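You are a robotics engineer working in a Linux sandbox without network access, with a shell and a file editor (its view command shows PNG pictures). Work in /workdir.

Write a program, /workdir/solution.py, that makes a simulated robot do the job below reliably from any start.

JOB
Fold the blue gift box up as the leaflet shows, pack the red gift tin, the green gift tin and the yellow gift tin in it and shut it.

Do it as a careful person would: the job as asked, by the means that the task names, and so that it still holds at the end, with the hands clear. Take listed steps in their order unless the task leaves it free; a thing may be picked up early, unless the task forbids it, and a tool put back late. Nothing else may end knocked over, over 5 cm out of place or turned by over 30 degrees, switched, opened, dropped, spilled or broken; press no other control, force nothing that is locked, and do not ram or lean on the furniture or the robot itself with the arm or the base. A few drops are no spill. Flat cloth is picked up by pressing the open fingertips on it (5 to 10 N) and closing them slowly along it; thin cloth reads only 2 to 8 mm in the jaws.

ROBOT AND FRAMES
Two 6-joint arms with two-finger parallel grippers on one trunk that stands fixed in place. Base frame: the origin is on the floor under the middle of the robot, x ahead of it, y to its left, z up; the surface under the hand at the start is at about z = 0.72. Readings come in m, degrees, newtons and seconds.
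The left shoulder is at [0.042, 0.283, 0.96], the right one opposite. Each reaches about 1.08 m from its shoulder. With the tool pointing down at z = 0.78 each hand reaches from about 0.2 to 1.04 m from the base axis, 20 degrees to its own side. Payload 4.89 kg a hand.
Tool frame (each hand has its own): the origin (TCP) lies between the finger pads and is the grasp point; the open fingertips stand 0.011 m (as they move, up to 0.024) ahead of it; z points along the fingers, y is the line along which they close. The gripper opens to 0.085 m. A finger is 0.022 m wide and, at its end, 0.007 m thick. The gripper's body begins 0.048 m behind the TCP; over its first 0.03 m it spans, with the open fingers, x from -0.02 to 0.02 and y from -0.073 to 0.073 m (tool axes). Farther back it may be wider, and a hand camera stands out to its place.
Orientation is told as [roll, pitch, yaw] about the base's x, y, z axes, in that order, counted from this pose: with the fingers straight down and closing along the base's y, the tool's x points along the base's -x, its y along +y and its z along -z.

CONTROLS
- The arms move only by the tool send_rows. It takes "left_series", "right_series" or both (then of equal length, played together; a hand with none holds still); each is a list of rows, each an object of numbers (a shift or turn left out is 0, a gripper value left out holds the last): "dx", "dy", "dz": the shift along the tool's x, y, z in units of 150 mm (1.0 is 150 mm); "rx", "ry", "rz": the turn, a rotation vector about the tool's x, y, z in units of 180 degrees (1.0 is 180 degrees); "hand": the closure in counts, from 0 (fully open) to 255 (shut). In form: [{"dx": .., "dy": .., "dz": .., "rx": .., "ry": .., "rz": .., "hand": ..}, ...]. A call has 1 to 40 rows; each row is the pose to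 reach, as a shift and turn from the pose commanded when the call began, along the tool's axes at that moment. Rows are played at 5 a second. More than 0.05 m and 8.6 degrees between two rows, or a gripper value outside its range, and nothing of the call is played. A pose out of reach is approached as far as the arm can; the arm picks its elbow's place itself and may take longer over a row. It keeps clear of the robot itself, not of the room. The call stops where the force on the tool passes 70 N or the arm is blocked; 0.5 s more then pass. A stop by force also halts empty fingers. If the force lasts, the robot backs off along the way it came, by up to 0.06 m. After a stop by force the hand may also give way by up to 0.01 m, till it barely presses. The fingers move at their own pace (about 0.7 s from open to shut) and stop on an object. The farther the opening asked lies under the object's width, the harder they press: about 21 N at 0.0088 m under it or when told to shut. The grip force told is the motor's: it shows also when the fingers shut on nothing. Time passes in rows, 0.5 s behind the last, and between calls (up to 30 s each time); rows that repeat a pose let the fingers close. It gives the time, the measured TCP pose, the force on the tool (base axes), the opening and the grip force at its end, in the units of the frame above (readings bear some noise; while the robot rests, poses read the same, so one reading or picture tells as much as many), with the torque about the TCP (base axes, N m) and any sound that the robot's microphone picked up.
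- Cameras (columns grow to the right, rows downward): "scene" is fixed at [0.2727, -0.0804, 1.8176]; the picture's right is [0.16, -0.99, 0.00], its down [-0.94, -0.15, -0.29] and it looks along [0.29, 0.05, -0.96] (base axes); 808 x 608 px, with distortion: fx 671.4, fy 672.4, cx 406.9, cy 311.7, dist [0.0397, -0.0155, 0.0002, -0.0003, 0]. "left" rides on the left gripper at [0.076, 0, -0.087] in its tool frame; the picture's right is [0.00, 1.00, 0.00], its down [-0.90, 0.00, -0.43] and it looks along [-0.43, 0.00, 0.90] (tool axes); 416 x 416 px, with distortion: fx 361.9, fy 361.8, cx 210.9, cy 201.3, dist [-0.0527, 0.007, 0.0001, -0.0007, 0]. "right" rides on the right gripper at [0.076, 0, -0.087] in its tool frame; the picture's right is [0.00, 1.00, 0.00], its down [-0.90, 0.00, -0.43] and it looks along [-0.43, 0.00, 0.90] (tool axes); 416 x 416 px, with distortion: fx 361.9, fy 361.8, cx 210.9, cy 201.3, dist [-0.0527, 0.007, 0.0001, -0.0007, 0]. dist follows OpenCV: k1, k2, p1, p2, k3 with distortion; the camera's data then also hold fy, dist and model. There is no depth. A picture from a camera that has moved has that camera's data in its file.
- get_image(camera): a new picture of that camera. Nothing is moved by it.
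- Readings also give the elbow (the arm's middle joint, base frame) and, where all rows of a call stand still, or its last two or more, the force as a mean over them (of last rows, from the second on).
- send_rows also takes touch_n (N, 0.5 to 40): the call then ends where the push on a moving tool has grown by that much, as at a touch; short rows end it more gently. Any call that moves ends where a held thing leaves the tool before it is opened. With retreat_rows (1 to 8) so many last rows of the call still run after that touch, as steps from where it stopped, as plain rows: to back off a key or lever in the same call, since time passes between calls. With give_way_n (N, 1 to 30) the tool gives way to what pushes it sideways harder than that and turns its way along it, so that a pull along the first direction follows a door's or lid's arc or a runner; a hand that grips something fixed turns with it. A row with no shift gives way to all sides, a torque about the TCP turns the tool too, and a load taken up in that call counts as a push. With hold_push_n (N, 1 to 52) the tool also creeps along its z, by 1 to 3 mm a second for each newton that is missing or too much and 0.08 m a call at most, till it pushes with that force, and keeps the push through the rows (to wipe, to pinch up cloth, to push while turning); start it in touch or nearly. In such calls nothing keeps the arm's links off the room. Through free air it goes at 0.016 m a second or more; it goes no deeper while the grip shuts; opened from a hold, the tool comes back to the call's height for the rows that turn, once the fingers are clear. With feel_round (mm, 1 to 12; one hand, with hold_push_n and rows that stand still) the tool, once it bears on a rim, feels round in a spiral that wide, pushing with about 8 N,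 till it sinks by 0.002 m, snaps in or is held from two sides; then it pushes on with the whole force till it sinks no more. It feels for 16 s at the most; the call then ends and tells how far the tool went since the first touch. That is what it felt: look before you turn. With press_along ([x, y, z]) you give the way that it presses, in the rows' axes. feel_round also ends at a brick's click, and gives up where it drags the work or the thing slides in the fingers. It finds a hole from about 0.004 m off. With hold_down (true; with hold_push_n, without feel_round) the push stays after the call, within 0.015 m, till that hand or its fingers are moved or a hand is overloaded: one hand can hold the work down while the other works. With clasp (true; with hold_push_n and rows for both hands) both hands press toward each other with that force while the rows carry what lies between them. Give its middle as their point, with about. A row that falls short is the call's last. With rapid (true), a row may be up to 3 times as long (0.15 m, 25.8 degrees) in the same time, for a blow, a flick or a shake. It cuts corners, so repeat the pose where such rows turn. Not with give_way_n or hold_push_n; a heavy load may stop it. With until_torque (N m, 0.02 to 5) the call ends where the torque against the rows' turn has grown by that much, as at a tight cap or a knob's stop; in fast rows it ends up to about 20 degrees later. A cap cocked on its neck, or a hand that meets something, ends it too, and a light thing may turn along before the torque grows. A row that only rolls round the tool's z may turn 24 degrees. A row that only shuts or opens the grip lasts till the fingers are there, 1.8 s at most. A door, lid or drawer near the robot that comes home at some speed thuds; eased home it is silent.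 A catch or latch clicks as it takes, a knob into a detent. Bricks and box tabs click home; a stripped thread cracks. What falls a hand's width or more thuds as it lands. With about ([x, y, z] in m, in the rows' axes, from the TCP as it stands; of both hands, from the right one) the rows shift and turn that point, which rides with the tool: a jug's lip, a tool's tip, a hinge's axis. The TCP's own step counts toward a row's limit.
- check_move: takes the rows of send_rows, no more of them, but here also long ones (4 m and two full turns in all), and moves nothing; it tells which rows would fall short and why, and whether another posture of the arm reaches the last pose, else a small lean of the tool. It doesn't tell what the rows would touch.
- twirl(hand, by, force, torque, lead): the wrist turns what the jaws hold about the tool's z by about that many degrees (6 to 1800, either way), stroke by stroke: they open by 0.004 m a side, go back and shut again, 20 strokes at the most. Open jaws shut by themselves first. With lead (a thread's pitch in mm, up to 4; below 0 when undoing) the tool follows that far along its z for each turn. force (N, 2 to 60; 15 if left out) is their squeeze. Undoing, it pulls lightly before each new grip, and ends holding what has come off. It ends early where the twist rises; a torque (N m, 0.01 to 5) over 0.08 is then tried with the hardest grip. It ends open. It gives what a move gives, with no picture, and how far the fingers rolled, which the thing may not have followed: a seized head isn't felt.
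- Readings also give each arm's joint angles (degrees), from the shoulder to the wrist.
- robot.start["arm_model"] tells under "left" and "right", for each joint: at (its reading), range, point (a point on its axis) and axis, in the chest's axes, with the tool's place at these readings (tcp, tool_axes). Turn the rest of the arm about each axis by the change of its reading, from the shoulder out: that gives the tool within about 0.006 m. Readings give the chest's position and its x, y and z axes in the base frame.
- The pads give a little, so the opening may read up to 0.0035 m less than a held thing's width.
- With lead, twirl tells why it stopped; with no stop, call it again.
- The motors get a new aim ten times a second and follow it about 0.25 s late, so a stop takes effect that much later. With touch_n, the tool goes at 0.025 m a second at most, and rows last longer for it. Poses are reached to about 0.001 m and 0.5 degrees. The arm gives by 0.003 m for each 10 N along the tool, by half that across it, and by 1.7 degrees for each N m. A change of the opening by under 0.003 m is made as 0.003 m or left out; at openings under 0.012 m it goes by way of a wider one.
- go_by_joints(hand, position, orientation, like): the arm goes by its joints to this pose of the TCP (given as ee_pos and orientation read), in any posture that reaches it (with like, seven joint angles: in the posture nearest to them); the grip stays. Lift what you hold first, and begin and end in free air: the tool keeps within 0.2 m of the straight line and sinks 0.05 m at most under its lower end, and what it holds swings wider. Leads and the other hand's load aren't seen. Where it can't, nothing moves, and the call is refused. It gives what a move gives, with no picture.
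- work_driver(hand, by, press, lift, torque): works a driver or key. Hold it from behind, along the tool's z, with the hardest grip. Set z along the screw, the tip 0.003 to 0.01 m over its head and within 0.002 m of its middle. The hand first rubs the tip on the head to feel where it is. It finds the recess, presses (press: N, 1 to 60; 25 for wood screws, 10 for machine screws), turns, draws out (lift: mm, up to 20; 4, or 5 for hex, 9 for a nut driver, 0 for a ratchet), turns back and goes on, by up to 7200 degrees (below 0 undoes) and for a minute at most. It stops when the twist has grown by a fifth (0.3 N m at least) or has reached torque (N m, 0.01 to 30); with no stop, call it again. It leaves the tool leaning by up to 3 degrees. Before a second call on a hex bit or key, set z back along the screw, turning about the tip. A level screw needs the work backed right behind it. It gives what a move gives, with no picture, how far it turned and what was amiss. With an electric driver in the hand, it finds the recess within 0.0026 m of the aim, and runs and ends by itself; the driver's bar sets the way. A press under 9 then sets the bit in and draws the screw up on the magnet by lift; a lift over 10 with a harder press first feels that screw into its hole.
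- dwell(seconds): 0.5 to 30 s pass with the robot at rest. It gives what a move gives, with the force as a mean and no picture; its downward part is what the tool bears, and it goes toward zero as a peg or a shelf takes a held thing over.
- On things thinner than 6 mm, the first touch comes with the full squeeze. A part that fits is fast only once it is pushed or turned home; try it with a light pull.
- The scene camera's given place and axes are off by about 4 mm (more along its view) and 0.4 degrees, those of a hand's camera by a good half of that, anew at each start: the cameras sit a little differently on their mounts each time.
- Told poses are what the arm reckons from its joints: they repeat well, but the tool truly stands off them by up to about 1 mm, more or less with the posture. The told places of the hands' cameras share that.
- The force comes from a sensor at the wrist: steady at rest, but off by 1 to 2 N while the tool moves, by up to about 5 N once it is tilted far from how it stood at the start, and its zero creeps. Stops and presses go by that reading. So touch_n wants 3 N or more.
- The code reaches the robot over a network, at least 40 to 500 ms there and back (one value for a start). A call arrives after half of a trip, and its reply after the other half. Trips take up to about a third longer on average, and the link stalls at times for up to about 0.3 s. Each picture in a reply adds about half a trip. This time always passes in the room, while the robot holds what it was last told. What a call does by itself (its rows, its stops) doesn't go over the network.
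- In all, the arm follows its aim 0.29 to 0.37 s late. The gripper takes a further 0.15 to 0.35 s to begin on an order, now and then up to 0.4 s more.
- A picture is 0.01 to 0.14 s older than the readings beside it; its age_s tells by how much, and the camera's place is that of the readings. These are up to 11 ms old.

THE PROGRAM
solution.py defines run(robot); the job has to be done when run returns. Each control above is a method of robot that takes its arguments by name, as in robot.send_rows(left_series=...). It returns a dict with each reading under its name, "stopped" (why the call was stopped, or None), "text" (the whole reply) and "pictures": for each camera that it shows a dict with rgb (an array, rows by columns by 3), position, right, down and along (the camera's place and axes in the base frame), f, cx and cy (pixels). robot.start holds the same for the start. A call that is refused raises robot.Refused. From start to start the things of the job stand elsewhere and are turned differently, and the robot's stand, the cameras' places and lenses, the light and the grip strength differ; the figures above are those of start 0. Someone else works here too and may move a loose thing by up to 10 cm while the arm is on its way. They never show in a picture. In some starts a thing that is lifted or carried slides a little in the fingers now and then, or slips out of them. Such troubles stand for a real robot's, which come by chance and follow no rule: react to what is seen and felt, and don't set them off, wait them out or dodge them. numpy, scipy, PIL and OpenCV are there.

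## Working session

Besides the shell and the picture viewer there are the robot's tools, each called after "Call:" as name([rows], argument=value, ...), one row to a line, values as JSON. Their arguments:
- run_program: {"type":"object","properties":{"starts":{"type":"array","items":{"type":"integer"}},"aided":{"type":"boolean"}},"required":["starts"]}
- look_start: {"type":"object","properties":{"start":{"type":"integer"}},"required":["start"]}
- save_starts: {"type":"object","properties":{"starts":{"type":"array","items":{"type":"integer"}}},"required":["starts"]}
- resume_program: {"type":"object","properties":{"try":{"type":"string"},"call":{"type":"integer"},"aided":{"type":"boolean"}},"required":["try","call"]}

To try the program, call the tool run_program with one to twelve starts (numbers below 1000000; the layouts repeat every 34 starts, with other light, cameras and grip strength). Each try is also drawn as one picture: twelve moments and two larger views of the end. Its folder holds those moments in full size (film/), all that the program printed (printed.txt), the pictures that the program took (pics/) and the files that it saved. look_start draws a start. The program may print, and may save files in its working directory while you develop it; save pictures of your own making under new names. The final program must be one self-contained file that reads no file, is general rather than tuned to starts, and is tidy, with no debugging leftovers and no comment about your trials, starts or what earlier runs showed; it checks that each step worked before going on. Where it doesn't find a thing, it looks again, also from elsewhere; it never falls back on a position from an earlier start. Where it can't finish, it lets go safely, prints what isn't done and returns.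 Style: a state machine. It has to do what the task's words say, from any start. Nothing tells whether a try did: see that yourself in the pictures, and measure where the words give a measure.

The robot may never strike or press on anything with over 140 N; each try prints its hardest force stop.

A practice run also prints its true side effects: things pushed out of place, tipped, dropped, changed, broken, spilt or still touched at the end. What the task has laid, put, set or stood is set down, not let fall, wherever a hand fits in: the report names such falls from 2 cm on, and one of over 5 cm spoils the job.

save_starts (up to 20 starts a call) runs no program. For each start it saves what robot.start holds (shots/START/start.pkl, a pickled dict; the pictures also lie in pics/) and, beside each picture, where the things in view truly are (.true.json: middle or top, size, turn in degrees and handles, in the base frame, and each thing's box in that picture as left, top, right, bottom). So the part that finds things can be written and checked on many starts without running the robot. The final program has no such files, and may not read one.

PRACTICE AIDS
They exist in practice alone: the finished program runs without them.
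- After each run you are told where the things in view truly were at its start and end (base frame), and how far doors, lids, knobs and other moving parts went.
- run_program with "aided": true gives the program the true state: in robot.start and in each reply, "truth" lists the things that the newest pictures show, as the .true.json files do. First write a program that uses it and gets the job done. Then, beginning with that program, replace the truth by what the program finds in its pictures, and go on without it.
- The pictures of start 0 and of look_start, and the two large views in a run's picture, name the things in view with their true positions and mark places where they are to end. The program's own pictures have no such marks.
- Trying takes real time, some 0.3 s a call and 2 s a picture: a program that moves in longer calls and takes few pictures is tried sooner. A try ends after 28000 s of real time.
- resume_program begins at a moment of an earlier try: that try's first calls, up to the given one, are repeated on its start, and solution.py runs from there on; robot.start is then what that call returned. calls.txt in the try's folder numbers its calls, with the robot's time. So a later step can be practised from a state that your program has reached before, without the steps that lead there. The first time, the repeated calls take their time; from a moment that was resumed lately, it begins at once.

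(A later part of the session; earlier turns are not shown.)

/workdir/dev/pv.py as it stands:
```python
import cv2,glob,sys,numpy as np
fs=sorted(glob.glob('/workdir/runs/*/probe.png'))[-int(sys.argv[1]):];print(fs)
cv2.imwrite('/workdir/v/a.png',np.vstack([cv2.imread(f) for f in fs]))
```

Call:
resume_program(try="052_start364", call=115)

```text
start 364: the program ran to its end; ended at 313 s after 3 calls; force stops 1, the hardest at 70 N; side effects: tin gift is still touched; tin gift right inner is still touched; picture: runs/056_start364/film.png
truly, at the start (base frame, m): blue gift box middle [0.707, -0.136, 0.721], turned -90.0 degrees; red gift tin middle [0.678, -0.33, 0.733], turned -171.0 degrees; blue gift box inside top [0.711, -0.136, 0.722], turned -90.0 degrees; green gift tin middle [0.951, -0.482, 0.731], turned 57.0 degrees; yellow gift tin middle [0.797, 0.245, 0.731], turned 170.0 degrees; blue gift box right front ear middle [0.615, -0.278, 0.721], turned to 0.0 degrees (shut 90.0, open 0.0); blue gift box right inner wall middle [0.705, -0.334, 0.721], turned to 0.0 degrees (shut 90.0, open 0.0); blue gift box right wall top middle [0.705, -0.306, 0.721], turned to 0.0 degrees (shut 90.0, open 0.0); blue gift box right outer wall middle [0.706, -0.278, 0.721], turned to -0.0 degrees (shut 90.0, open 0.0); blue gift box front wall middle [0.615, -0.135, 0.721], turned to 0.0 degrees (shut 90.0, open 0.0); blue gift box left front ear middle [0.618, 0.008, 0.721], turned to 0.0 degrees (shut 90.0, open 0.0); blue gift box left inner wall middle [0.709, 0.062, 0.721], turned to -0.0 degrees (shut 90.0, open 0.0); blue gift box right back ear middle [0.796, -0.279, 0.721], turned to 0.0 degrees (shut 90.0, open 0.0); blue gift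 box left wall top middle [0.708, 0.034, 0.721], turned to -0.0 degrees (shut 90.0, open 0.0); blue gift box left outer wall middle [0.708, 0.006, 0.721], turned to 0.0 degrees (shut 90.0, open 0.0); blue gift box back wall middle [0.799, -0.137, 0.721], turned to -0.0 degrees (shut 90.0, open 0.0)
truly, at the end (base frame, m): blue gift box middle [0.634, -0.002, 0.721], turned -92.0 degrees; red gift tin middle [0.681, -0.445, 0.731], turned -171.0 degrees; blue gift box inside top [0.638, -0.002, 0.722], turned -92.0 degrees; green gift tin middle [0.951, -0.482, 0.731], turned 57.0 degrees; yellow gift tin middle [0.781, 0.246, 0.731], turned 129.0 degrees; blue gift box right inner wall middle [0.628, -0.186, 0.767], turned to 0.0 degrees (shut 90.0, open 0.0); blue gift box right wall top middle [0.629, -0.163, 0.751], turned to 0.8 degrees (shut 90.0, open 0.0); blue gift box left front ear middle [0.593, 0.12, 0.752], turned to 76.2 degrees (shut 90.0, open 0.0); blue gift box left back ear middle [0.686, 0.118, 0.754], turned to 73.4 degrees (shut 90.0, open 0.0); blue gift box right outer wall middle [0.629, -0.139, 0.735], turned to 33.5 degrees (shut 90.0, open 0.0); blue gift box left outer wall middle [0.638, 0.14, 0.721], turned to 0.1 degrees (shut 90.0, open 0.0); blue gift box front wall middle [0.561, 0.0, 0.746], turned to 75.0 degrees (shut 90.0, open 0.0); blue gift box right front ear middle [0.585, -0.12, 0.752], turned to 77.3 degrees (shut 90.0, open 0.0); blue gift box back wall middle [0.709, -0.004, 0.745], turned to 69.4 degrees (shut 90.0, open 0.0); blue gift box right back ear middle [0.678, -0.125, 0.754], turned to 74.6 degrees (shut 90.0, open 0.0); blue gift box left wall top middle [0.639, 0.168, 0.721], turned to 0.1 degrees (shut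 90.0, open 0.0)
truly, parts that move: blue gift box right front ear turns from 90 (shut) to 0 (open) degrees: 0 at the start, -64.4 to 149.5 on the way, 77.3 at the end; blue gift box right inner wall turns from 90 (shut) to 0 (open) degrees: 0 at the start, 0 to 0.1 on the way, 0 at the end; blue gift box right wall top turns from 90 (shut) to 0 (open) degrees: 0 at the start, 0 to 1.2 on the way, 0.8 at the end; blue gift box right outer wall turns from 90 (shut) to 0 (open) degrees: -0 at the start, -0.1 to 33.5 on the way, 33.5 at the end; blue gift box front wall turns from 90 (shut) to 0 (open) degrees: 0 at the start, 0 to 160.9 on the way, 75 at the end; blue gift box left front ear turns from 90 (shut) to 0 (open) degrees: 0 at the start, -64.4 to 147.6 on the way, 76.2 at the end; blue gift box left inner wall turns from 90 (shut) to 0 (open) degrees: -0 at the start, -0 to -0 on the way, -0 at the end; blue gift box right back ear turns from 90 (shut) to 0 (open) degrees: 0 at the start, -23.2 to 144.7 on the way, 74.6 at the end
left [0.6366, 0.0604, 0.7478] [7.6, -22.1, -94.0] [-2.7, 1.2, 15.5] 0.0 17.7
right [0.616, -0.2067, 0.7818] [55.9, 0.1, -2.3] [-5.4, -4.5, -0.1] 0.002 21.5
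stopped: None []
```

Call:
resume_program(try="052_start364", call=118)

```text
start 364: the program ran to its end; ended at 325 s after 3 calls; force stops 0; side effects: tin gift is still touched; picture: runs/057_start364/film.png
truly, at the start (base frame, m): blue gift box middle [0.707, -0.136, 0.721], turned -90.0 degrees; red gift tin middle [0.678, -0.33, 0.733], turned -171.0 degrees; blue gift box inside top [0.711, -0.136, 0.722], turned -90.0 degrees; green gift tin middle [0.951, -0.482, 0.731], turned 57.0 degrees; yellow gift tin middle [0.797, 0.245, 0.731], turned 170.0 degrees; blue gift box right front ear middle [0.615, -0.278, 0.721], turned to 0.0 degrees (shut 90.0, open 0.0); blue gift box right inner wall middle [0.705, -0.334, 0.721], turned to 0.0 degrees (shut 90.0, open 0.0); blue gift box right wall top middle [0.705, -0.306, 0.721], turned to 0.0 degrees (shut 90.0, open 0.0); blue gift box right outer wall middle [0.706, -0.278, 0.721], turned to -0.0 degrees (shut 90.0, open 0.0); blue gift box front wall middle [0.615, -0.135, 0.721], turned to 0.0 degrees (shut 90.0, open 0.0); blue gift box left front ear middle [0.618, 0.008, 0.721], turned to 0.0 degrees (shut 90.0, open 0.0); blue gift box left inner wall middle [0.709, 0.062, 0.721], turned to -0.0 degrees (shut 90.0, open 0.0); blue gift box right back ear middle [0.796, -0.279, 0.721], turned to 0.0 degrees (shut 90.0, open 0.0); blue gift box left wall top middle [0.708, 0.034, 0.721], turned to -0.0 degrees (shut 90.0, open 0.0); blue gift box left outer wall middle [0.708, 0.006, 0.721], turned to 0.0 degrees (shut 90.0, open 0.0); blue gift box back wall middle [0.799, -0.137, 0.721], turned to -0.0 degrees (shut 90.0, open 0.0)
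truly, at the end (base frame, m): blue gift box middle [0.634, -0.002, 0.721], turned -92.0 degrees; red gift tin middle [0.681, -0.445, 0.731], turned -171.0 degrees; blue gift box inside top [0.638, -0.002, 0.722], turned -92.0 degrees; green gift tin middle [0.951, -0.482, 0.731], turned 57.0 degrees; yellow gift tin middle [0.781, 0.246, 0.731], turned 129.0 degrees; blue gift box left front ear middle [0.593, 0.12, 0.752], turned to 76.2 degrees (shut 90.0, open 0.0); blue gift box right inner wall middle [0.63, -0.165, 0.779], turned to 49.2 degrees (shut 90.0, open 0.0); blue gift box left back ear middle [0.686, 0.119, 0.754], turned to 73.4 degrees (shut 90.0, open 0.0); blue gift box left outer wall middle [0.639, 0.14, 0.721], turned to 0.1 degrees (shut 90.0, open 0.0); blue gift box front wall middle [0.562, 0.0, 0.746], turned to 75.2 degrees (shut 90.0, open 0.0); blue gift box back wall middle [0.71, -0.004, 0.745], turned to 69.4 degrees (shut 90.0, open 0.0); blue gift box right wall top middle [0.63, -0.162, 0.752], turned to 6.0 degrees (shut 90.0, open 0.0); blue gift box right front ear middle [0.586, -0.12, 0.752], turned to 77.3 degrees (shut 90.0, open 0.0); blue gift box right outer wall middle [0.63, -0.139, 0.736], turned to 33.8 degrees (shut 90.0, open 0.0); blue gift box right back ear middle [0.679, -0.124, 0.754], turned to 74.6 degrees (shut 90.0, open 0.0); blue gift box right lid wing middle [0.738, -0.132, 0.834], turned to 1.2 degrees (shut 90.0, open 0.0)
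truly, parts that move: blue gift box right front ear turns from 90 (shut) to 0 (open) degrees: 0 at the start, 0 to 84.2 on the way, 77.3 at the end; blue gift box right inner wall turns from 90 (shut) to 0 (open) degrees: 0 at the start, 0 to 97.3 on the way, 49.2 at the end; blue gift box right wall top turns from 90 (shut) to 0 (open) degrees: 0 at the start, 0 to 17.1 on the way, 6 at the end; blue gift box right outer wall turns from 90 (shut) to 0 (open) degrees: -0 at the start, -0 to 72.4 on the way, 33.8 at the end; blue gift box front wall turns from 90 (shut) to 0 (open) degrees: 0 at the start, 0 to 75.2 on the way, 75.2 at the end; blue gift box left front ear turns from 90 (shut) to 0 (open) degrees: 0 at the start, 0 to 76.2 on the way, 76.2 at the end; blue gift box left inner wall turns from 90 (shut) to 0 (open) degrees: -0 at the start, -0 to -0 on the way, -0 at the end; blue gift box right back ear turns from 90 (shut) to 0 (open) degrees: 0 at the start, 0 to 82.5 on the way, 74.6 at the end
left [0.637, 0.0607, 0.7478] [7.6, -22.1, -94.0] [-1.4, 1.4, 15.3] 0.0 17.8
right [0.6187, -0.1542, 0.8536] [-3.2, -0.1, -2.7] [-0.2, 0.8, 0.2] 0.04 0.0
stopped: None []
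```

```bash
cd /workdir; cp dev/old/solution_052.py solution.py; python3 dev/pv.py 2
```

```text
['/workdir/runs/056_start364/probe.png', '/workdir/runs/057_start364/probe.png']
```

View /workdir/v/a.png

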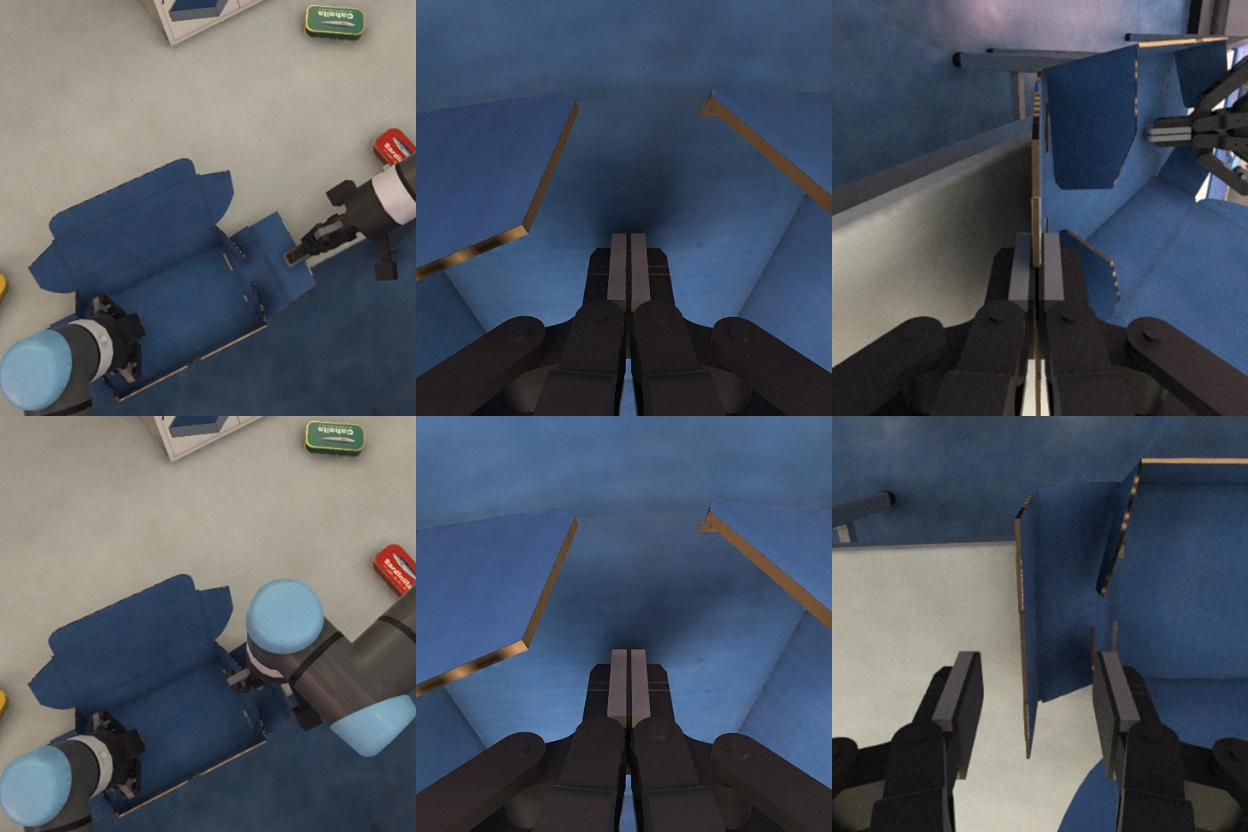

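```bash
cd /workdir; ls; ls dev; ls runs | tail -30; wc -l solution.py dev/p*.py
```

```text
__pycache__
dev
pics
runs
shots
solution.py
start0
v
build.sh
cam.py
chk.py
crop.py
drv.py
e1.py
e2.py
e3.py
e4.py
e5.py
e6.py
ed.py
g1.py
lib0.py
lint.py
mk.sh
mont.py
old
p1_motion.py
p2_model.py
p3_fold.py
p4_eyes.py
p5_job.py
probe.py
pv.py
ref.npy
res.py
sim.py
snaps.py
st_back.pkl
st_ears.pkl
st_flap.pkl
st_folded.pkl
st_pressed.pkl
st_roll.pkl
t1.py
t10.py
t11.py
t2.py
t3.py
t4.py
t5.py
t6.py
t7.py
t8.py
t9.py
v1.py
v10.py
v11.py
v12.py
v13.py
v2.py
v3.py
v4.py
v5.py
v6.py
v7.py
v8.py
v9.py
vlib.py
x0.py
x1.py
x2.py
x3.py
xa.py
xb.py
xb2.py
039_start224
040_start224
041_start224
042_start224
043_start224
044_start224
045_start224
046_start132
047_start132
048_start132
049_start132
050_start132
051_start132
052_start340
052_start343
052_start347
052_start352
052_start353
052_start354
052_start357
052_start363
052_start364
052_start366
052_start370
052_start372
053_start364
054_start364
055_start364
056_start364
057_start364
  1441 solution.py
   205 dev/p1_motion.py
   120 dev/p2_model.py
   375 dev/p3_fold.py
   287 dev/p4_eyes.py
   454 dev/p5_job.py
    12 dev/probe.py
     3 dev/pv.py
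  2897 total
```

```bash
cd /workdir; cat dev/p1_motion.py dev/p3_fold.py
```

```text
"""Folds the blue gift box from its flat blank, packs the three tins in it and shuts it.

The blank is slid to the table's near edge, where a finger gets under its panels. A hinged model of the blank is
fitted to the cameras' pictures after every step; it aims the next stroke and tells whether the last one worked.
"""
import collections
import contextlib
import itertools
import math
import re

import cv2
import numpy as np
from scipy import optimize, spatial
from scipy.spatial.transform import Rotation

TABLE = 0.72
HAND = {-1: "left", 1: "right"}
LEFT, RIGHT = -1, 1
DOWN = np.diag([-1.0, 1.0, -1.0])
FAST, STEADY, SLOW = 45, 15, 6          # mm for each row
WIDEST = 85


class Setback(Exception):
    """A step did not go as planned."""


class OutOfReach(Setback):
    """A hand fell short of its pose."""


def sin(degrees):
    return math.sin(math.radians(degrees))


def cos(degrees):
    return math.cos(math.radians(degrees))


def wrap(degrees, period=360.0):
    return (degrees + period / 2) % period - period / 2


def turn_matrix(degrees):
    return np.array([[cos(degrees), -sin(degrees)], [sin(degrees), cos(degrees)]])


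def sweep(first, last, step=8.0):
    """Evenly spaced values from first to last."""
    return np.linspace(first, last, max(2, math.ceil(abs(last - first) / step) + 1))


# ---------------------------------------------------------------- moving the hands
# A waypoint is [x, y, z of the fingertips' middle (m), spin, lean to +x, lean to +y (degrees),
# opening (mm), pace (mm a row)]. At spin 0 the hand's camera is on the robot's side.

def tip_ahead(opening):
    """How far the fingertips stand ahead of the TCP (m)."""
    return (math.sqrt(57.5 ** 2 - (opening / 2 - 5.7) ** 2) - 33.0) / 1000


def turn_of(spin, lean_x, lean_y):
    return Rotation.from_rotvec([-lean_y, lean_x, 0.0], degrees=True) * Rotation.from_euler("z", spin, degrees=True)


def spin_and_lean(turn, near):
    """Splits a rotation into the spin next to near and the lean."""
    up = turn.apply([0.0, 0.0, 1.0])
    lean = up[:2] / max(np.hypot(*up[:2]), 1e-9) * math.degrees(math.acos(min(1.0, up[2])))
    spin = (turn_of(0.0, *lean).inv() * turn).as_rotvec(degrees=True)[2]
    return near + wrap(spin - near), *lean


def tool_pose(way):
    axes = turn_of(*way[3:6]).as_matrix() @ DOWN
    return way[:3] - axes[:, 2] * tip_ahead(way[6]), axes


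def raised(way, dz, pace):
    """A waypoint that many mm higher, with another pace."""
    return np.array([*way[:2], way[2] + dz / 1000, *way[3:7], pace])


class Frame:
    """A level frame on the table, in mm: u to the right, v away from the robot at turn 0."""

    def __init__(self, x, y, turn, mirror=1):
        self.origin, self.turn, self.mirror = np.array([x, y], float), turn, mirror
        self.axes = turn_matrix(turn) @ np.array([[0.0, 1.0], [-mirror, 0.0]])

    def side(self, side):
        """The same frame with u toward that side's hand."""
        return Frame(*self.origin, self.turn, side)

    def world(self, points):
        points = np.asarray(points, float) / 1000
        flat = self.origin + points[..., :2] @ self.axes.T
        return flat if points.shape[-1] == 2 else np.concatenate([flat, TABLE + points[..., 2:]], -1)

    def local(self, xy):
        return (np.asarray(xy)[..., :2] - self.origin) @ self.axes * 1000

    def at(self, u, v, z, spin=0.0, lean=(0.0, 0.0), opening=0.0, pace=STEADY):
        return np.array([*self.world([u, v, z]), self.turn + self.mirror * spin,
                         *self.axes @ lean, opening, pace])

    def swung(self, way, point, axis, degrees):
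        """A waypoint turned about a line of this frame."""
        centre = self.world(point)
        turn = Rotation.from_rotvec((self.world(np.add(point, axis)) - centre) * 1000 * self.mirror * degrees,
                                    degrees=True)
        return np.array([*centre + turn.apply(way[:3] - centre),
                         *spin_and_lean(turn * turn_of(*way[3:6]), way[3]), *way[6:]])


class Arms:
    """Plays waypoint paths as rows and keeps track of the commanded poses."""

    def __init__(self, robot):
        self.robot, self.reply = robot, robot.start
        self.way = {side: self.measured(side) for side in HAND}
        self.clicks = 0

    def reading(self, side, name):
        return np.array(self.reply[f"{HAND[side]}_{name}"], float)

    def opening(self, side):
        return float(self.reading(side, "width")) * 1000

    def measured(self, side, opening=None):
        """The measured pose as a waypoint."""
        turn = Rotation.from_euler("xyz", self.reading(side, "orientation"), degrees=True)
        joints = self.reading(side, "joint angles")
        opening = min(self.opening(side), WIDEST) if opening is None else opening
        return np.array([*self.reading(side, "ee_pos") - turn.apply([0.0, 0.0, tip_ahead(opening)]),
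                         *spin_and_lean(turn, side * (joints[0] - joints[6])), opening, FAST])

    def resume(self, side):
        """Takes a hand's pose anew from the readings if it has come to differ from the commanded one."""
        way = self.measured(side, self.way[side][6])
        if np.linalg.norm(way[:3] - self.way[side][:3]) > 0.003 and np.linalg.norm(self.reading(side, "force")) < 6:
            self.way[side] = way

    def like(self, side, dz=0.0, z=None, opening=None, pace=STEADY):
        """The present waypoint with another height (mm) or opening."""
        way = raised(self.way[side], dz, pace)
        way[2] = way[2] if z is None else TABLE + z / 1000
        way[6] = way[6] if opening is None else opening
        return way

    @staticmethod
    def rows_between(first, last):
        (p0, r0), (p1, r1) = tool_pose(first), tool_pose(last)
        turn = np.linalg.norm([last[3] - first[3], np.hypot(*(last[4:6] - first[4:6]))])
        turn = max(turn, math.degrees(Rotation.from_matrix(r0.T @ r1).magnitude()))
        return max(1, math.ceil(np.linalg.norm(p1 - p0) * 1000 / last[7] - 0.01), math.ceil(turn / 7.8))

    def go(self, paths, carrying=False, **options):
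        """Plays {side: [waypoints]} together. A hand that only lost touch with the card goes on."""
        tracks = {side: [] for side in paths}
        now = {side: self.way[side] for side in paths}
        for index in range(max(map(len, paths.values()))):
            goal = {side: path[min(index, len(path) - 1)] for side, path in paths.items()}
            count = max(self.rows_between(now[side], goal[side]) for side in paths)
            for side in paths:
                tracks[side] += list(np.linspace(now[side], goal[side], count + 1)[1:])
            now = goal
        for first in range(0, max(map(len, tracks.values())), 40):
            part = {side: track[first:first + 40] for side, track in tracks.items()}
            series = {f"{HAND[side]}_series": self.as_rows(side, track) for side, track in part.items()}
            self.reply = self.robot.send_rows(**series, **options)
            self.clicks += "click" in self.reply["text"]
            short = re.search(r"out of reach.*?row (\d+).*?short by ([\d.]+) m", self.reply["text"])
            stopped = self.reply["stopped"] or short and short[0]
            if not stopped:
                self.way.update({side: track[-1] for side, track in part.items()})
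                continue
            row = re.search(r"row (\d+)", stopped)
            row = first + (int(row[1]) - 1 if row else 0)
            if self.reply["stopped"]:
                rest = {side: tracks[side][row:] if side in tracks else [self.way[side]] for side in HAND}
                self.way = {side: self.measured(side, rest[side][0][6]) for side in HAND}
                if "left the tool" in stopped and not carrying:
                    return self.go(rest, **options)
            else:
                self.way.update({side: self.measured(side, track[row][6]) for side, track in tracks.items()})
                if float(short[2]) < 0.012:
                    return self.go({side: track[row + 1:] for side, track in tracks.items()}, carrying, **options)
                raise OutOfReach(stopped)
            raise Setback(f"a move was stopped: {stopped}")

    def move(self, side, *ways, **options):
        return self.go({side: ways}, **options)

    def as_rows(self, side, track):
        origin, axes = tool_pose(self.way[side])
        rows = []
        for way in track:
            position, turned = tool_pose(way)
            shift = axes.T @ (position - origin) / 0.15
            turn = Rotation.from_matrix(axes.T @ turned).as_rotvec() / math.pi
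            row = dict(zip(("dx", "dy", "dz", "rx", "ry", "rz"), map(float, [*shift, *turn])))
            rows.append({**row, "hand": float(np.clip(255 * (1 - way[6] / WIDEST), 0, 255))})
        return rows


# ---------------------------------------------------------------- the strokes
# Paths are given in the box's frame, seen from the working hand: u points to that hand's side.
# A crease springs back by about half, so each one is folded far past the angle that it is to keep.

CLEAR = 260                 # height (mm) at which a hand passes over the standing lid
INWARD, OUTWARD = -90, 90   # spins with the camera toward and away from the other hand
GRIP = TIN_WIDTH - 10       # opening asked on a tin
CARRY = 40                  # height of the fingertips at which a held tin passes over the others
OVER_WALL = 76              # the same for the box's walls


def tip_height(lean):
    """Height of the fingertips' middle when their lowest edge lies on the card."""
    return CARD + 11 * abs(sin(lean))


def push_point(hinge, toward, angle, reach, stand_off):
    """(along, z) of a point that lies behind a panel which has turned by angle about its hinge."""
    return (hinge + toward * (reach * cos(angle) + stand_off * sin(angle)),
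            CARD / 2 + reach * sin(angle) - stand_off * cos(angle))


def sweep_point(root, inward, angle, reach, lift):
    """Where the shut fingertips lie behind a tab that has turned inward by angle about an upright crease."""
    along, normal = cos(angle) * ALONG_U + sin(angle) * inward, cos(angle) * inward - sin(angle) * ALONG_U
    return root + reach * along - (11 * abs(cos(angle)) + 6 * abs(sin(angle))) * normal + lift * UPRIGHT


class Moves:
    """The strokes of the job, for the box and the table's edge as they were last seen."""

    def __init__(self, arms):
        self.arms, self.box, self.table = arms, None, None

    def edge_v(self, side, u):
        """Where the table's edge passes under the box at this u."""
        return -self.table.local(self.box.side(side).world((u, 0)))[1] / cos(self.box.turn - self.table.turn)

    def watch(self, side):
        """Where a hand waits, with the whole box in its camera's view."""
        square = Frame(*self.box.origin, self.table.turn)
        return square.side(side).at(195, -60, 285, lean=(16, -11), pace=FAST)

    def overlook(self, side, u, v, spin):
        """A pose high over the table."""
        return self.table.side(side).at(u, v, 330, spin, (10, -4), pace=FAST)

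    def hold(self, side, u=52, v=3, lean=(22, -7), spin=OUTWARD, opening=0.0):
        """Presses the box onto the table with the fingertips."""
        def over(height, pace, out=0):
            z = tip_height(lean[0] if spin else lean[1]) + height
            return self.box.side(side).at(u + out, v, z, spin, lean, opening, pace)

        self.arms.move(side, over(100, FAST, 30), over(65, 30, 5), over(8, 20), over(-8, 5))

    def let_go(self, side):
        arms = self.arms
        arms.move(side, arms.like(side, dz=15, pace=SLOW), arms.like(side, z=100, pace=30), self.watch(side))

    def slide(self, frames, reach):
        """Presses both hands on the card, that far to either side of the first frame, and takes it through the rest."""
        def on(frame, side, height, pace=STEADY):
            return frame.side(side).at(reach, 0, tip_height(22) + height, OUTWARD, (22, -7), pace=pace)

        first, last = frames[0], frames[-1]
        self.arms.go({side: [on(first, side, 100, FAST), on(first, side, 10, 25), on(first, side, -5, 5),
                             *[on(frame, side, -5) for frame in (*frames, last)],
                             on(last, side, 10, SLOW), on(last, side, 110, 30)] for side in HAND})

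    # ---- the back and front walls and their ears

    def behind_lid(self, angle, pace=STEADY, more_u=0):
        """The left hand's pose behind the lid, which has risen by angle together with the back wall."""
        u, reach, stand_off, spin, *lean = (np.interp(angle, [40, 88, 125], column) for column in (
            [88, 88, 20], [120, 110, 95], [12, 10, 7], [-70, -20, 0], [75, 55, 25], [0, 28, 22]))
        v, z = push_point(BASE_V, 1, angle, reach, stand_off)
        return self.box.side(LEFT).at(u + more_u, v, z, spin, lean, pace=pace)

    def raise_back(self):
        """Rocks the base over the table's edge so that the lid rises, gets a finger under it and stands it up."""
        arms, behind = self.arms, self.behind_lid
        edge = self.edge_v(RIGHT, 65)
        self.hold(RIGHT, 65, edge + 7, (30, 0), OUTWARD, 60)
        flat = arms.way[RIGHT]
        rock = [self.box.side(RIGHT).swung(flat, (0, edge, 0), ALONG_U, angle) for angle in sweep(0, 30, 4)]
        start = behind(34, 30, 100)
        arms.go({RIGHT: [flat, *rock], LEFT: [raised(start, 80, FAST), start]})
        arms.move(LEFT, behind(34, 25))
        arms.move(RIGHT, *rock[::-1])
        arms.move(LEFT, *map(behind, sweep(34, 92)), behind(92))
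        arms.move(LEFT, *[behind(angle, 25) for angle in sweep(92, 34)], behind(34, 30, 170), self.watch(LEFT))
        self.let_go(RIGHT)

    def fold_back(self, wall_angle):
        """Overfolds the raised back wall so that it springs back to nearly upright."""
        def inside(v, z, lean, pace):
            return self.box.side(LEFT).at(0, v, z, 0, (20, lean), pace=pace)

        arms, behind = self.arms, self.behind_lid
        self.hold(RIGHT, 156, self.edge_v(RIGHT, 156) + 8, (52, 0), INWARD, 36)
        under = np.clip(wall_angle - 10, 22, 34)
        arms.move(LEFT, behind(under, FAST, 170), behind(under, 30), *map(behind, sweep(under, 130)),
                  inside(36, 44, 15, STEADY), inside(34, 28, 0, 8), *[inside(34, 8, 0, 4)] * 2)
        arms.move(LEFT, inside(30, 28, 5, 10), *[behind(angle, 25) for angle in sweep(138, 72, 12)],
                  behind(72, 30, 170), self.watch(LEFT))
        self.let_go(RIGHT)

    def fold_front(self):
        """Lifts the overhanging front wall from below and overfolds it."""
        def tip(v, z, lean, pace=STEADY):
            return self.box.side(LEFT).at(65, v - 11 * cos(lean), z - 11 * sin(lean), 180, (10, -lean), pace=pace)

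        def behind(angle, pace=8, reach=42):
            return tip(*push_point(-BASE_V, -1, angle, reach, CARD / 2), np.interp(angle, [70, 130], [33, 18]), pace)

        self.hold(RIGHT, 55, 12, (14, -16), 0)
        self.arms.move(LEFT, tip(-128, 90, 20, FAST), tip(-130, 0, 22, 25), tip(-118, -30, 26), tip(-106, -30, 27),
                       tip(-104, -12, 33, 7), *map(behind, sweep(0, 130, 12)),
                       tip(-18, 40, 8, SLOW), *[tip(-10, 13, 8, 4)] * 2)
        self.arms.move(LEFT, tip(-18, 40, 8, 10), *[behind(angle, STEADY) for angle in sweep(130, 75, 18)],
                       behind(75, STEADY, 100), self.watch(LEFT))
        self.let_go(RIGHT)

    def fold_ear(self, side, toward, wall_angle):
        """Sweeps the ear of the front (toward = -1) or back (1) wall far in, so that it springs back to square."""
        up = np.array([0, toward * cos(wall_angle), sin(wall_angle)])
        inward = np.array([0, -toward * sin(wall_angle), cos(wall_angle)])
        root = np.array([WALL_U, toward * BASE_V, CARD / 2]) + 26 * up
        leans = (16, 5, 10) if toward < 0 else (0, 0, -22)

        def behind(angle, pace=12, reach=44, lift=0):
            return self.box.side(side).at(*sweep_point(root, inward, angle, reach, lift),
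                                          lean=(42, np.interp(angle, [-20, 30, 120], leans)), pace=pace)

        if toward < 0:
            approach = [behind(-20, FAST, 80, 90), behind(-80, 30, 48, 45)]
        else:
            approach = [behind(0, FAST, 150, 80), behind(-45, 30, 110, 40), behind(-80, 25, 75)]
        self.arms.move(side, *approach, behind(-80, STEADY), *map(behind, sweep(-65, 152, 15)), behind(152))
        self.arms.move(side, *[behind(angle, 20) for angle in sweep(152, 65, 25)],
                       behind(50, 25, 65, 20), behind(25, 30, 130, 70))

    # ---- the double side walls

    def crease_side(self, side):
        """Scoops up an overhanging side, takes its inner wall and bends the top of the wall with a twist."""
        arms, at = self.arms, self.box.side(side).at
        overhang = self.edge_v(side, 220) - 30

        def fork(outer, inner, v=-8.0, opening=0.0, reach=28, off=0.0, pace=8):
            u, z = np.sum([push_point(BASE_U, 1, outer, WALL, 0), push_point(0, 1, (outer + inner) / 2, WALL_TOP, 0),
                           push_point(0, 1, inner, reach, off), (0, -CARD)], 0)
            return at(u, v, z, lean=(90 - inner, 0), opening=opening, pace=pace)

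        def scoop(u, z, pace=STEADY):
            return at(u - 20 * cos(56), overhang, z + 20 * sin(56), lean=(56, -8), opening=40, pace=pace)

        arms.move(side, scoop(260, 80, FAST), scoop(250, 5, 25), scoop(235, -7), scoop(203, -22), scoop(203, -5),
                  fork(25, 34, overhang, 40, off=-17), fork(34, 34, overhang, 40, off=-19),
                  fork(34, 34, opening=16, off=-7), *[fork(34, 34)] * 4)
        arms.move(side, *[fork(np.interp(inner, [34, 100], [34, 12]), inner) for inner in sweep(34, 128, 7.7)],
                  fork(12, 128))
        arms.move(side, *[fork(outer, np.interp(outer, [12, 70], [128, 125])) for outer in sweep(12, 70, 10)],
                  fork(70, 125))
        arms.move(side, *[fork(outer, outer + 57) for outer in sweep(68, 36, 7.7)], *[fork(36, 93, opening=40)] * 3,
                  fork(36, 93, opening=40, reach=75, pace=STEADY))

    def press_ears(self, side):
        """Presses both ears of a side down, which stands the front and back walls upright and holds the box."""
        def over(u, z, opening, pace):
            return self.box.side(side).at(u, -2, z, OUTWARD, (14, 0), opening, pace)

        self.arms.move(side, over(135, 110, 52, FAST), over(123, 70, 52, 20), over(123, 54, 52, 8),
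                       over(121, 45, 38, 4), over(106, 41, 32, 4), over(106, 34, 27, 4))

    def astride_wall(self, side, outer, inner, pace=SLOW):
        """The pose with one fingertip at each of these points (u, z)."""
        (u, z), (du, dz) = np.add(outer, inner) / 2, np.subtract(outer, inner)
        lean = math.degrees(math.atan2(-dz, du))
        return self.box.side(side).at(u, -4, z, lean=(lean, -4), opening=math.hypot(du, dz), pace=pace)

    def wall_grip(self, side, opening=0.0, pace=STEADY):
        """The pose of a hand that grips a double wall from above."""
        return self.box.side(side).at(WALL_U, -4, 19, lean=(0, -4), opening=opening, pace=pace)

    def raise_side(self, side):
        """One finger stands the outer wall up while the other comes to lie over the inner wall."""
        def behind(angle, reach=38, pace=8):
            outer = push_point(BASE_U, 1, angle, reach, 1)
            return self.astride_wall(side, outer, np.add(outer, (-80 * cos(50), 80 * sin(50))), pace)

        self.arms.move(side, behind(50, 125, 25), behind(14, 85, STEADY), behind(15, 50),
                       *map(behind, sweep(35, 88, 12)),
                       *[self.astride_wall(side, (WALL_FACE, 37), inner) for inner in ((86, 86), (84, 68))])

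    def roll_side(self, side):
        """The inner finger tucks the inner wall down over the ears, and the jaws close on the double wall."""
        astride = self.astride_wall
        self.arms.move(side, astride(side, (WALL_FACE, 35), (82, 45)), astride(side, (WALL_FACE, 28), (82, 28)),
                       astride(side, (WALL_FACE, 22), (94, 22), 4), astride(side, (WALL_FACE + 3, 20), (104, 20), 4))
        self.arms.move(side, *[self.wall_grip(side, pace=4)] * 4)

    def drag(self, side, v):
        """The hand that grips a side wall draws the box that much farther from the robot."""
        self.box = Frame(*self.box.world((0, v)), self.box.turn)
        self.arms.move(side, self.wall_grip(side, pace=10))

    def lock_side(self, side):
        """Leans the hand till its palm bears on the top of the wall. The jaws bring the tabs over their slots, and as
        they open again the palm drives them home. Tells whether they clicked."""
        def astride(z, opening=0.0, pace=3, v=47, lean=-53):
            return self.box.side(side).at(WALL_U, v, z, lean=(0, lean), opening=opening, pace=pace)

        arms, heard = self.arms, self.arms.clicks
        arms.move(side, *[self.wall_grip(side, 15)] * 5, astride(23, 15, SLOW, 18, -30), astride(31, 15, SLOW))
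        for depth in (2, -2, -5):
            arms.move(side, astride(20, 15, SLOW), *[astride(20)] * 5, astride(depth), astride(depth))
            arms.move(side, *[astride(depth, 14)] * 5, astride(depth - 2, 14))
            if arms.clicks > heard:
                break
        arms.move(side, *[arms.like(side, opening=20)] * 3, astride(31, 20, SLOW), astride(28, 20, STEADY, 5, -15))
        return arms.clicks > heard

    def leave_wall(self, side):
        self.arms.move(side, self.arms.like(side, z=85, pace=20), self.watch(side))

    # ---- the lid

    def flap_grip(self, side, lid, fold=0.0, opening=0.0, reach=19, pace=10):
        """The pose of a hand that holds the tuck flap, with the lid that far from shut and the flap folded so far."""
        frame = self.box.side(side)
        upright = frame.at(40 + 0.2 * reach, BASE_V + 3, RIM + LID + reach, OUTWARD, (11, 0), opening, pace)
        folded = frame.swung(upright, (0, BASE_V + 3, RIM + LID), ALONG_U, fold)
        return frame.swung(folded, (0, BASE_V + 3, RIM), ALONG_U, 90 - lid)

    def pinch_lid(self, side, lid, fold=0.0):
        """Takes the standing lid by its tuck flap."""
        self.arms.move(side, self.flap_grip(side, lid, fold, 75, 80, FAST),
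                       self.flap_grip(side, lid, fold, 75, pace=20), *[self.flap_grip(side, lid, fold)] * 5)

    def release_lid(self, side):
        arms = self.arms
        arms.move(side, *[arms.like(side, opening=50)] * 4, arms.like(side, z=CLEAR, opening=50, pace=25),
                  self.watch(side))

    def fold_wing(self, side, lid):
        """Sweeps a wing of the standing lid far in, so that it springs back to nearly square."""
        root = np.array([LID_U, BASE_V - 125 * cos(lid), 125])

        def behind(angle, pace=10, reach=30, lift=0):
            return self.box.side(side).at(*sweep_point(root, -ALONG_V, angle, reach, lift),
                                          lean=(50, np.interp(angle, [30, 120], [0, -20])), pace=pace)

        self.arms.move(side, behind(0, FAST, 140, 30), behind(-25, 25, 80), behind(-40, STEADY, 36),
                       *map(behind, sweep(-20, 172, 15)), behind(172))
        self.arms.move(side, *[behind(angle, 20) for angle in sweep(172, 65, 25)],
                       behind(50, 25, 65, 10), behind(25, 30, 130, 30))

    def fold_flap(self, lid, fold):
        """The right hand, which holds the tuck flap, lays the lid back and overfolds the flap."""
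        arms, grip = self.arms, self.flap_grip
        laying_back = [grip(RIGHT, angle, np.interp(angle, [lid, 168], [fold, 83])) for angle in sweep(lid, 168, 5)]
        arms.move(RIGHT, *laying_back, *[grip(RIGHT, 168, angle) for angle in (*sweep(85, 138, 7), 138)])
        arms.move(RIGHT, *[grip(RIGHT, 168, angle) for angle in sweep(138, 76, 7)],
                  *[grip(RIGHT, angle, 76) for angle in sweep(168, 112, 6)])
        arms.move(RIGHT, *[grip(RIGHT, 112, 76, 30)] * 4, grip(RIGHT, 112, 76, 30, 70, STEADY))
        arms.move(RIGHT, arms.like(RIGHT, z=CLEAR, pace=30))

    def shut_lid(self, lid):
        """The right hand lowers the lid and tucks its flap in behind the front wall; the left one backs the box.
        The stroke stops where a wing or the flap catches."""
        arms = self.arms

        def on_lid(angle, reach=LID - 36, off=CARD):
            return np.array([BASE_V - reach * cos(angle) + off * sin(angle),
                             RIM + reach * sin(angle) + off * cos(angle)])

        def astride(rear, front, pace=SLOW):
            (v, z), (dv, dz) = (rear + front) / 2, rear - front
            lean = math.degrees(math.atan2(-dz, dv))
            return self.box.side(RIGHT).at(5, v, z, OUTWARD, (8, lean), math.hypot(dv, dz), pace)

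        def lowering(angle, pace=10):
            rear = on_lid(angle) if angle <= 80 else on_lid(angle, LID) - (0, np.interp(angle, [80, 130], [35, 16]))
            lean = np.interp(angle, [30, 70], [8, 0])
            return astride(rear, rear - 84 * np.array([cos(lean), sin(lean)]), pace)

        def tucking(angle, fold, reach=27):
            on_flap = on_lid(angle, LID + reach * cos(fold) + CARD * sin(fold), CARD * cos(fold) - reach * sin(fold))
            return astride(on_lid(angle), on_flap, 3)

        def pressing(angle):
            return astride(on_lid(angle), on_lid(angle) - 66 * np.array([cos(10), sin(10)]))

        def backing(u, gap, z, pace):
            return self.box.side(LEFT).at(u, BASE_V + 12 + gap, z, lean=(45, 4), pace=pace)

        first = max(lid + 17, 60)
        arms.move(RIGHT, raised(lowering(first), 110, FAST), raised(lowering(first), 40, STEADY))
        arms.move(RIGHT, *map(lowering, sweep(first, 30, 6)), touch_n=12)
        arms.move(LEFT, backing(230, 12, 130, FAST), backing(60, 20, 90, FAST), backing(-2, 15, 28, 20),
                  backing(-2, 1, 28, SLOW))
        arms.move(RIGHT, *[tucking(30, 72)] * 2, tucking(29, 88), tucking(28, 103), *[tucking(27, 118)] * 2)
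        arms.move(RIGHT, tucking(22, 118), tucking(17, 115, 24), tucking(13, 106, 19), *[tucking(10, 98, 14)] * 2,
                  touch_n=12)
        arms.move(RIGHT, *[pressing(9)] * 3, *map(pressing, sweep(9, 0, 3)))
        arms.go({LEFT: [backing(-2, 15, 28, STEADY), backing(60, 20, 90, 25), self.watch(LEFT)],
                 RIGHT: [arms.like(RIGHT, dz=20), arms.like(RIGHT, z=180, pace=25)]})

    def press_lid(self):
        def over(z, pace):
            return self.box.side(RIGHT).at(0, -48, z, pace=pace)

        self.arms.move(RIGHT, over(120, FAST), over(64, 10), *[over(46, 3)] * 2)
        self.arms.move(RIGHT, over(64, SLOW), over(110, 30), self.watch(RIGHT))

    # ---- the tins

    def spread(self, side):
        """Opens the jaws between two packed tins, which pushes them apart to make room for the third."""
        def between(z, opening, pace):
            return self.box.at(0, 4, z, lean=(0, -10), opening=opening, pace=pace)

        self.arms.move(side, between(100, 0, FAST), between(36, 0, 20))
        self.arms.move(side, between(12, 0, SLOW), touch_n=8)
        self.arms.move(side, *[between(12, opening, 8) for opening in sweep(14, 66, 7)],
                       *[between(12, 66, 8)] * 2, *[between(12, 50, 8)] * 2, between(100, 50, 20))

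    @staticmethod
    def over_tin(frame, z, opening=GRIP, pace=STEADY):
        return frame.at(0, 0, z, lean=(0, -10), opening=opening, pace=pace)

    def in_box(self, tin):
        return np.all(np.abs(self.box.local(tin.origin)) < (BASE_U, BASE_V))

    def holds_tin(self, side):
        return abs(self.arms.opening(side) - TIN_WIDTH) < 4

    def take_tin(self, side, tin):
        arms, over = self.arms, self.over_tin
        opening, clear = (63, 84) if self.in_box(tin) else (74, 34)
        arms.move(side, over(tin, 110, opening), over(tin, clear, opening, 25))
        arms.move(side, over(tin, 9, opening, SLOW), touch_n=8)
        arms.move(side, *[over(tin, 9)] * 4)
        if not self.holds_tin(side):
            raise Setback("the jaws missed the tin")

    def way_to_box(self, side, tin, place):
        """The way of a held tin round the standing lid and over a side wall, till it is above its place."""
        frame = self.box.side(side)

        def beside(u, v, z):
            return frame.at(u, v, z, lean=(0, -10), opening=GRIP, pace=25)

        way = [self.over_tin(tin, CARRY)]
        if self.in_box(tin):
            return way + [self.over_tin(place, CARRY)]
        u, v = frame.local(tin.origin)
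        if u < 245 and v > 130:
            way.append(beside(245, 130, CARRY))
        return way + [beside(255, -30, CARRY), beside(210, -35, CARRY), beside(175, -35, OVER_WALL),
                      beside(frame.local(place.origin)[0], -35, OVER_WALL), self.over_tin(place, OVER_WALL)]

    def carry(self, side, way, place, floor):
        """Takes the held tin along a way and lowers it, by feel, till it is just above the floor at its place."""
        arms = self.arms
        arms.move(side, arms.like(side, dz=9, pace=SLOW), *way, carrying=True)
        arms.move(side, self.over_tin(place, floor + 16, pace=SLOW), carrying=True, touch_n=7)

    def set_down(self, side, place, floor):
        arms, over = self.arms, self.over_tin
        arms.move(side, over(place, floor + 8, pace=4), carrying=True)
        arms.move(side, *[over(place, floor + 8, 61)] * 4, over(place, 30, 61, 8), over(place, 120, 61, 25))
```

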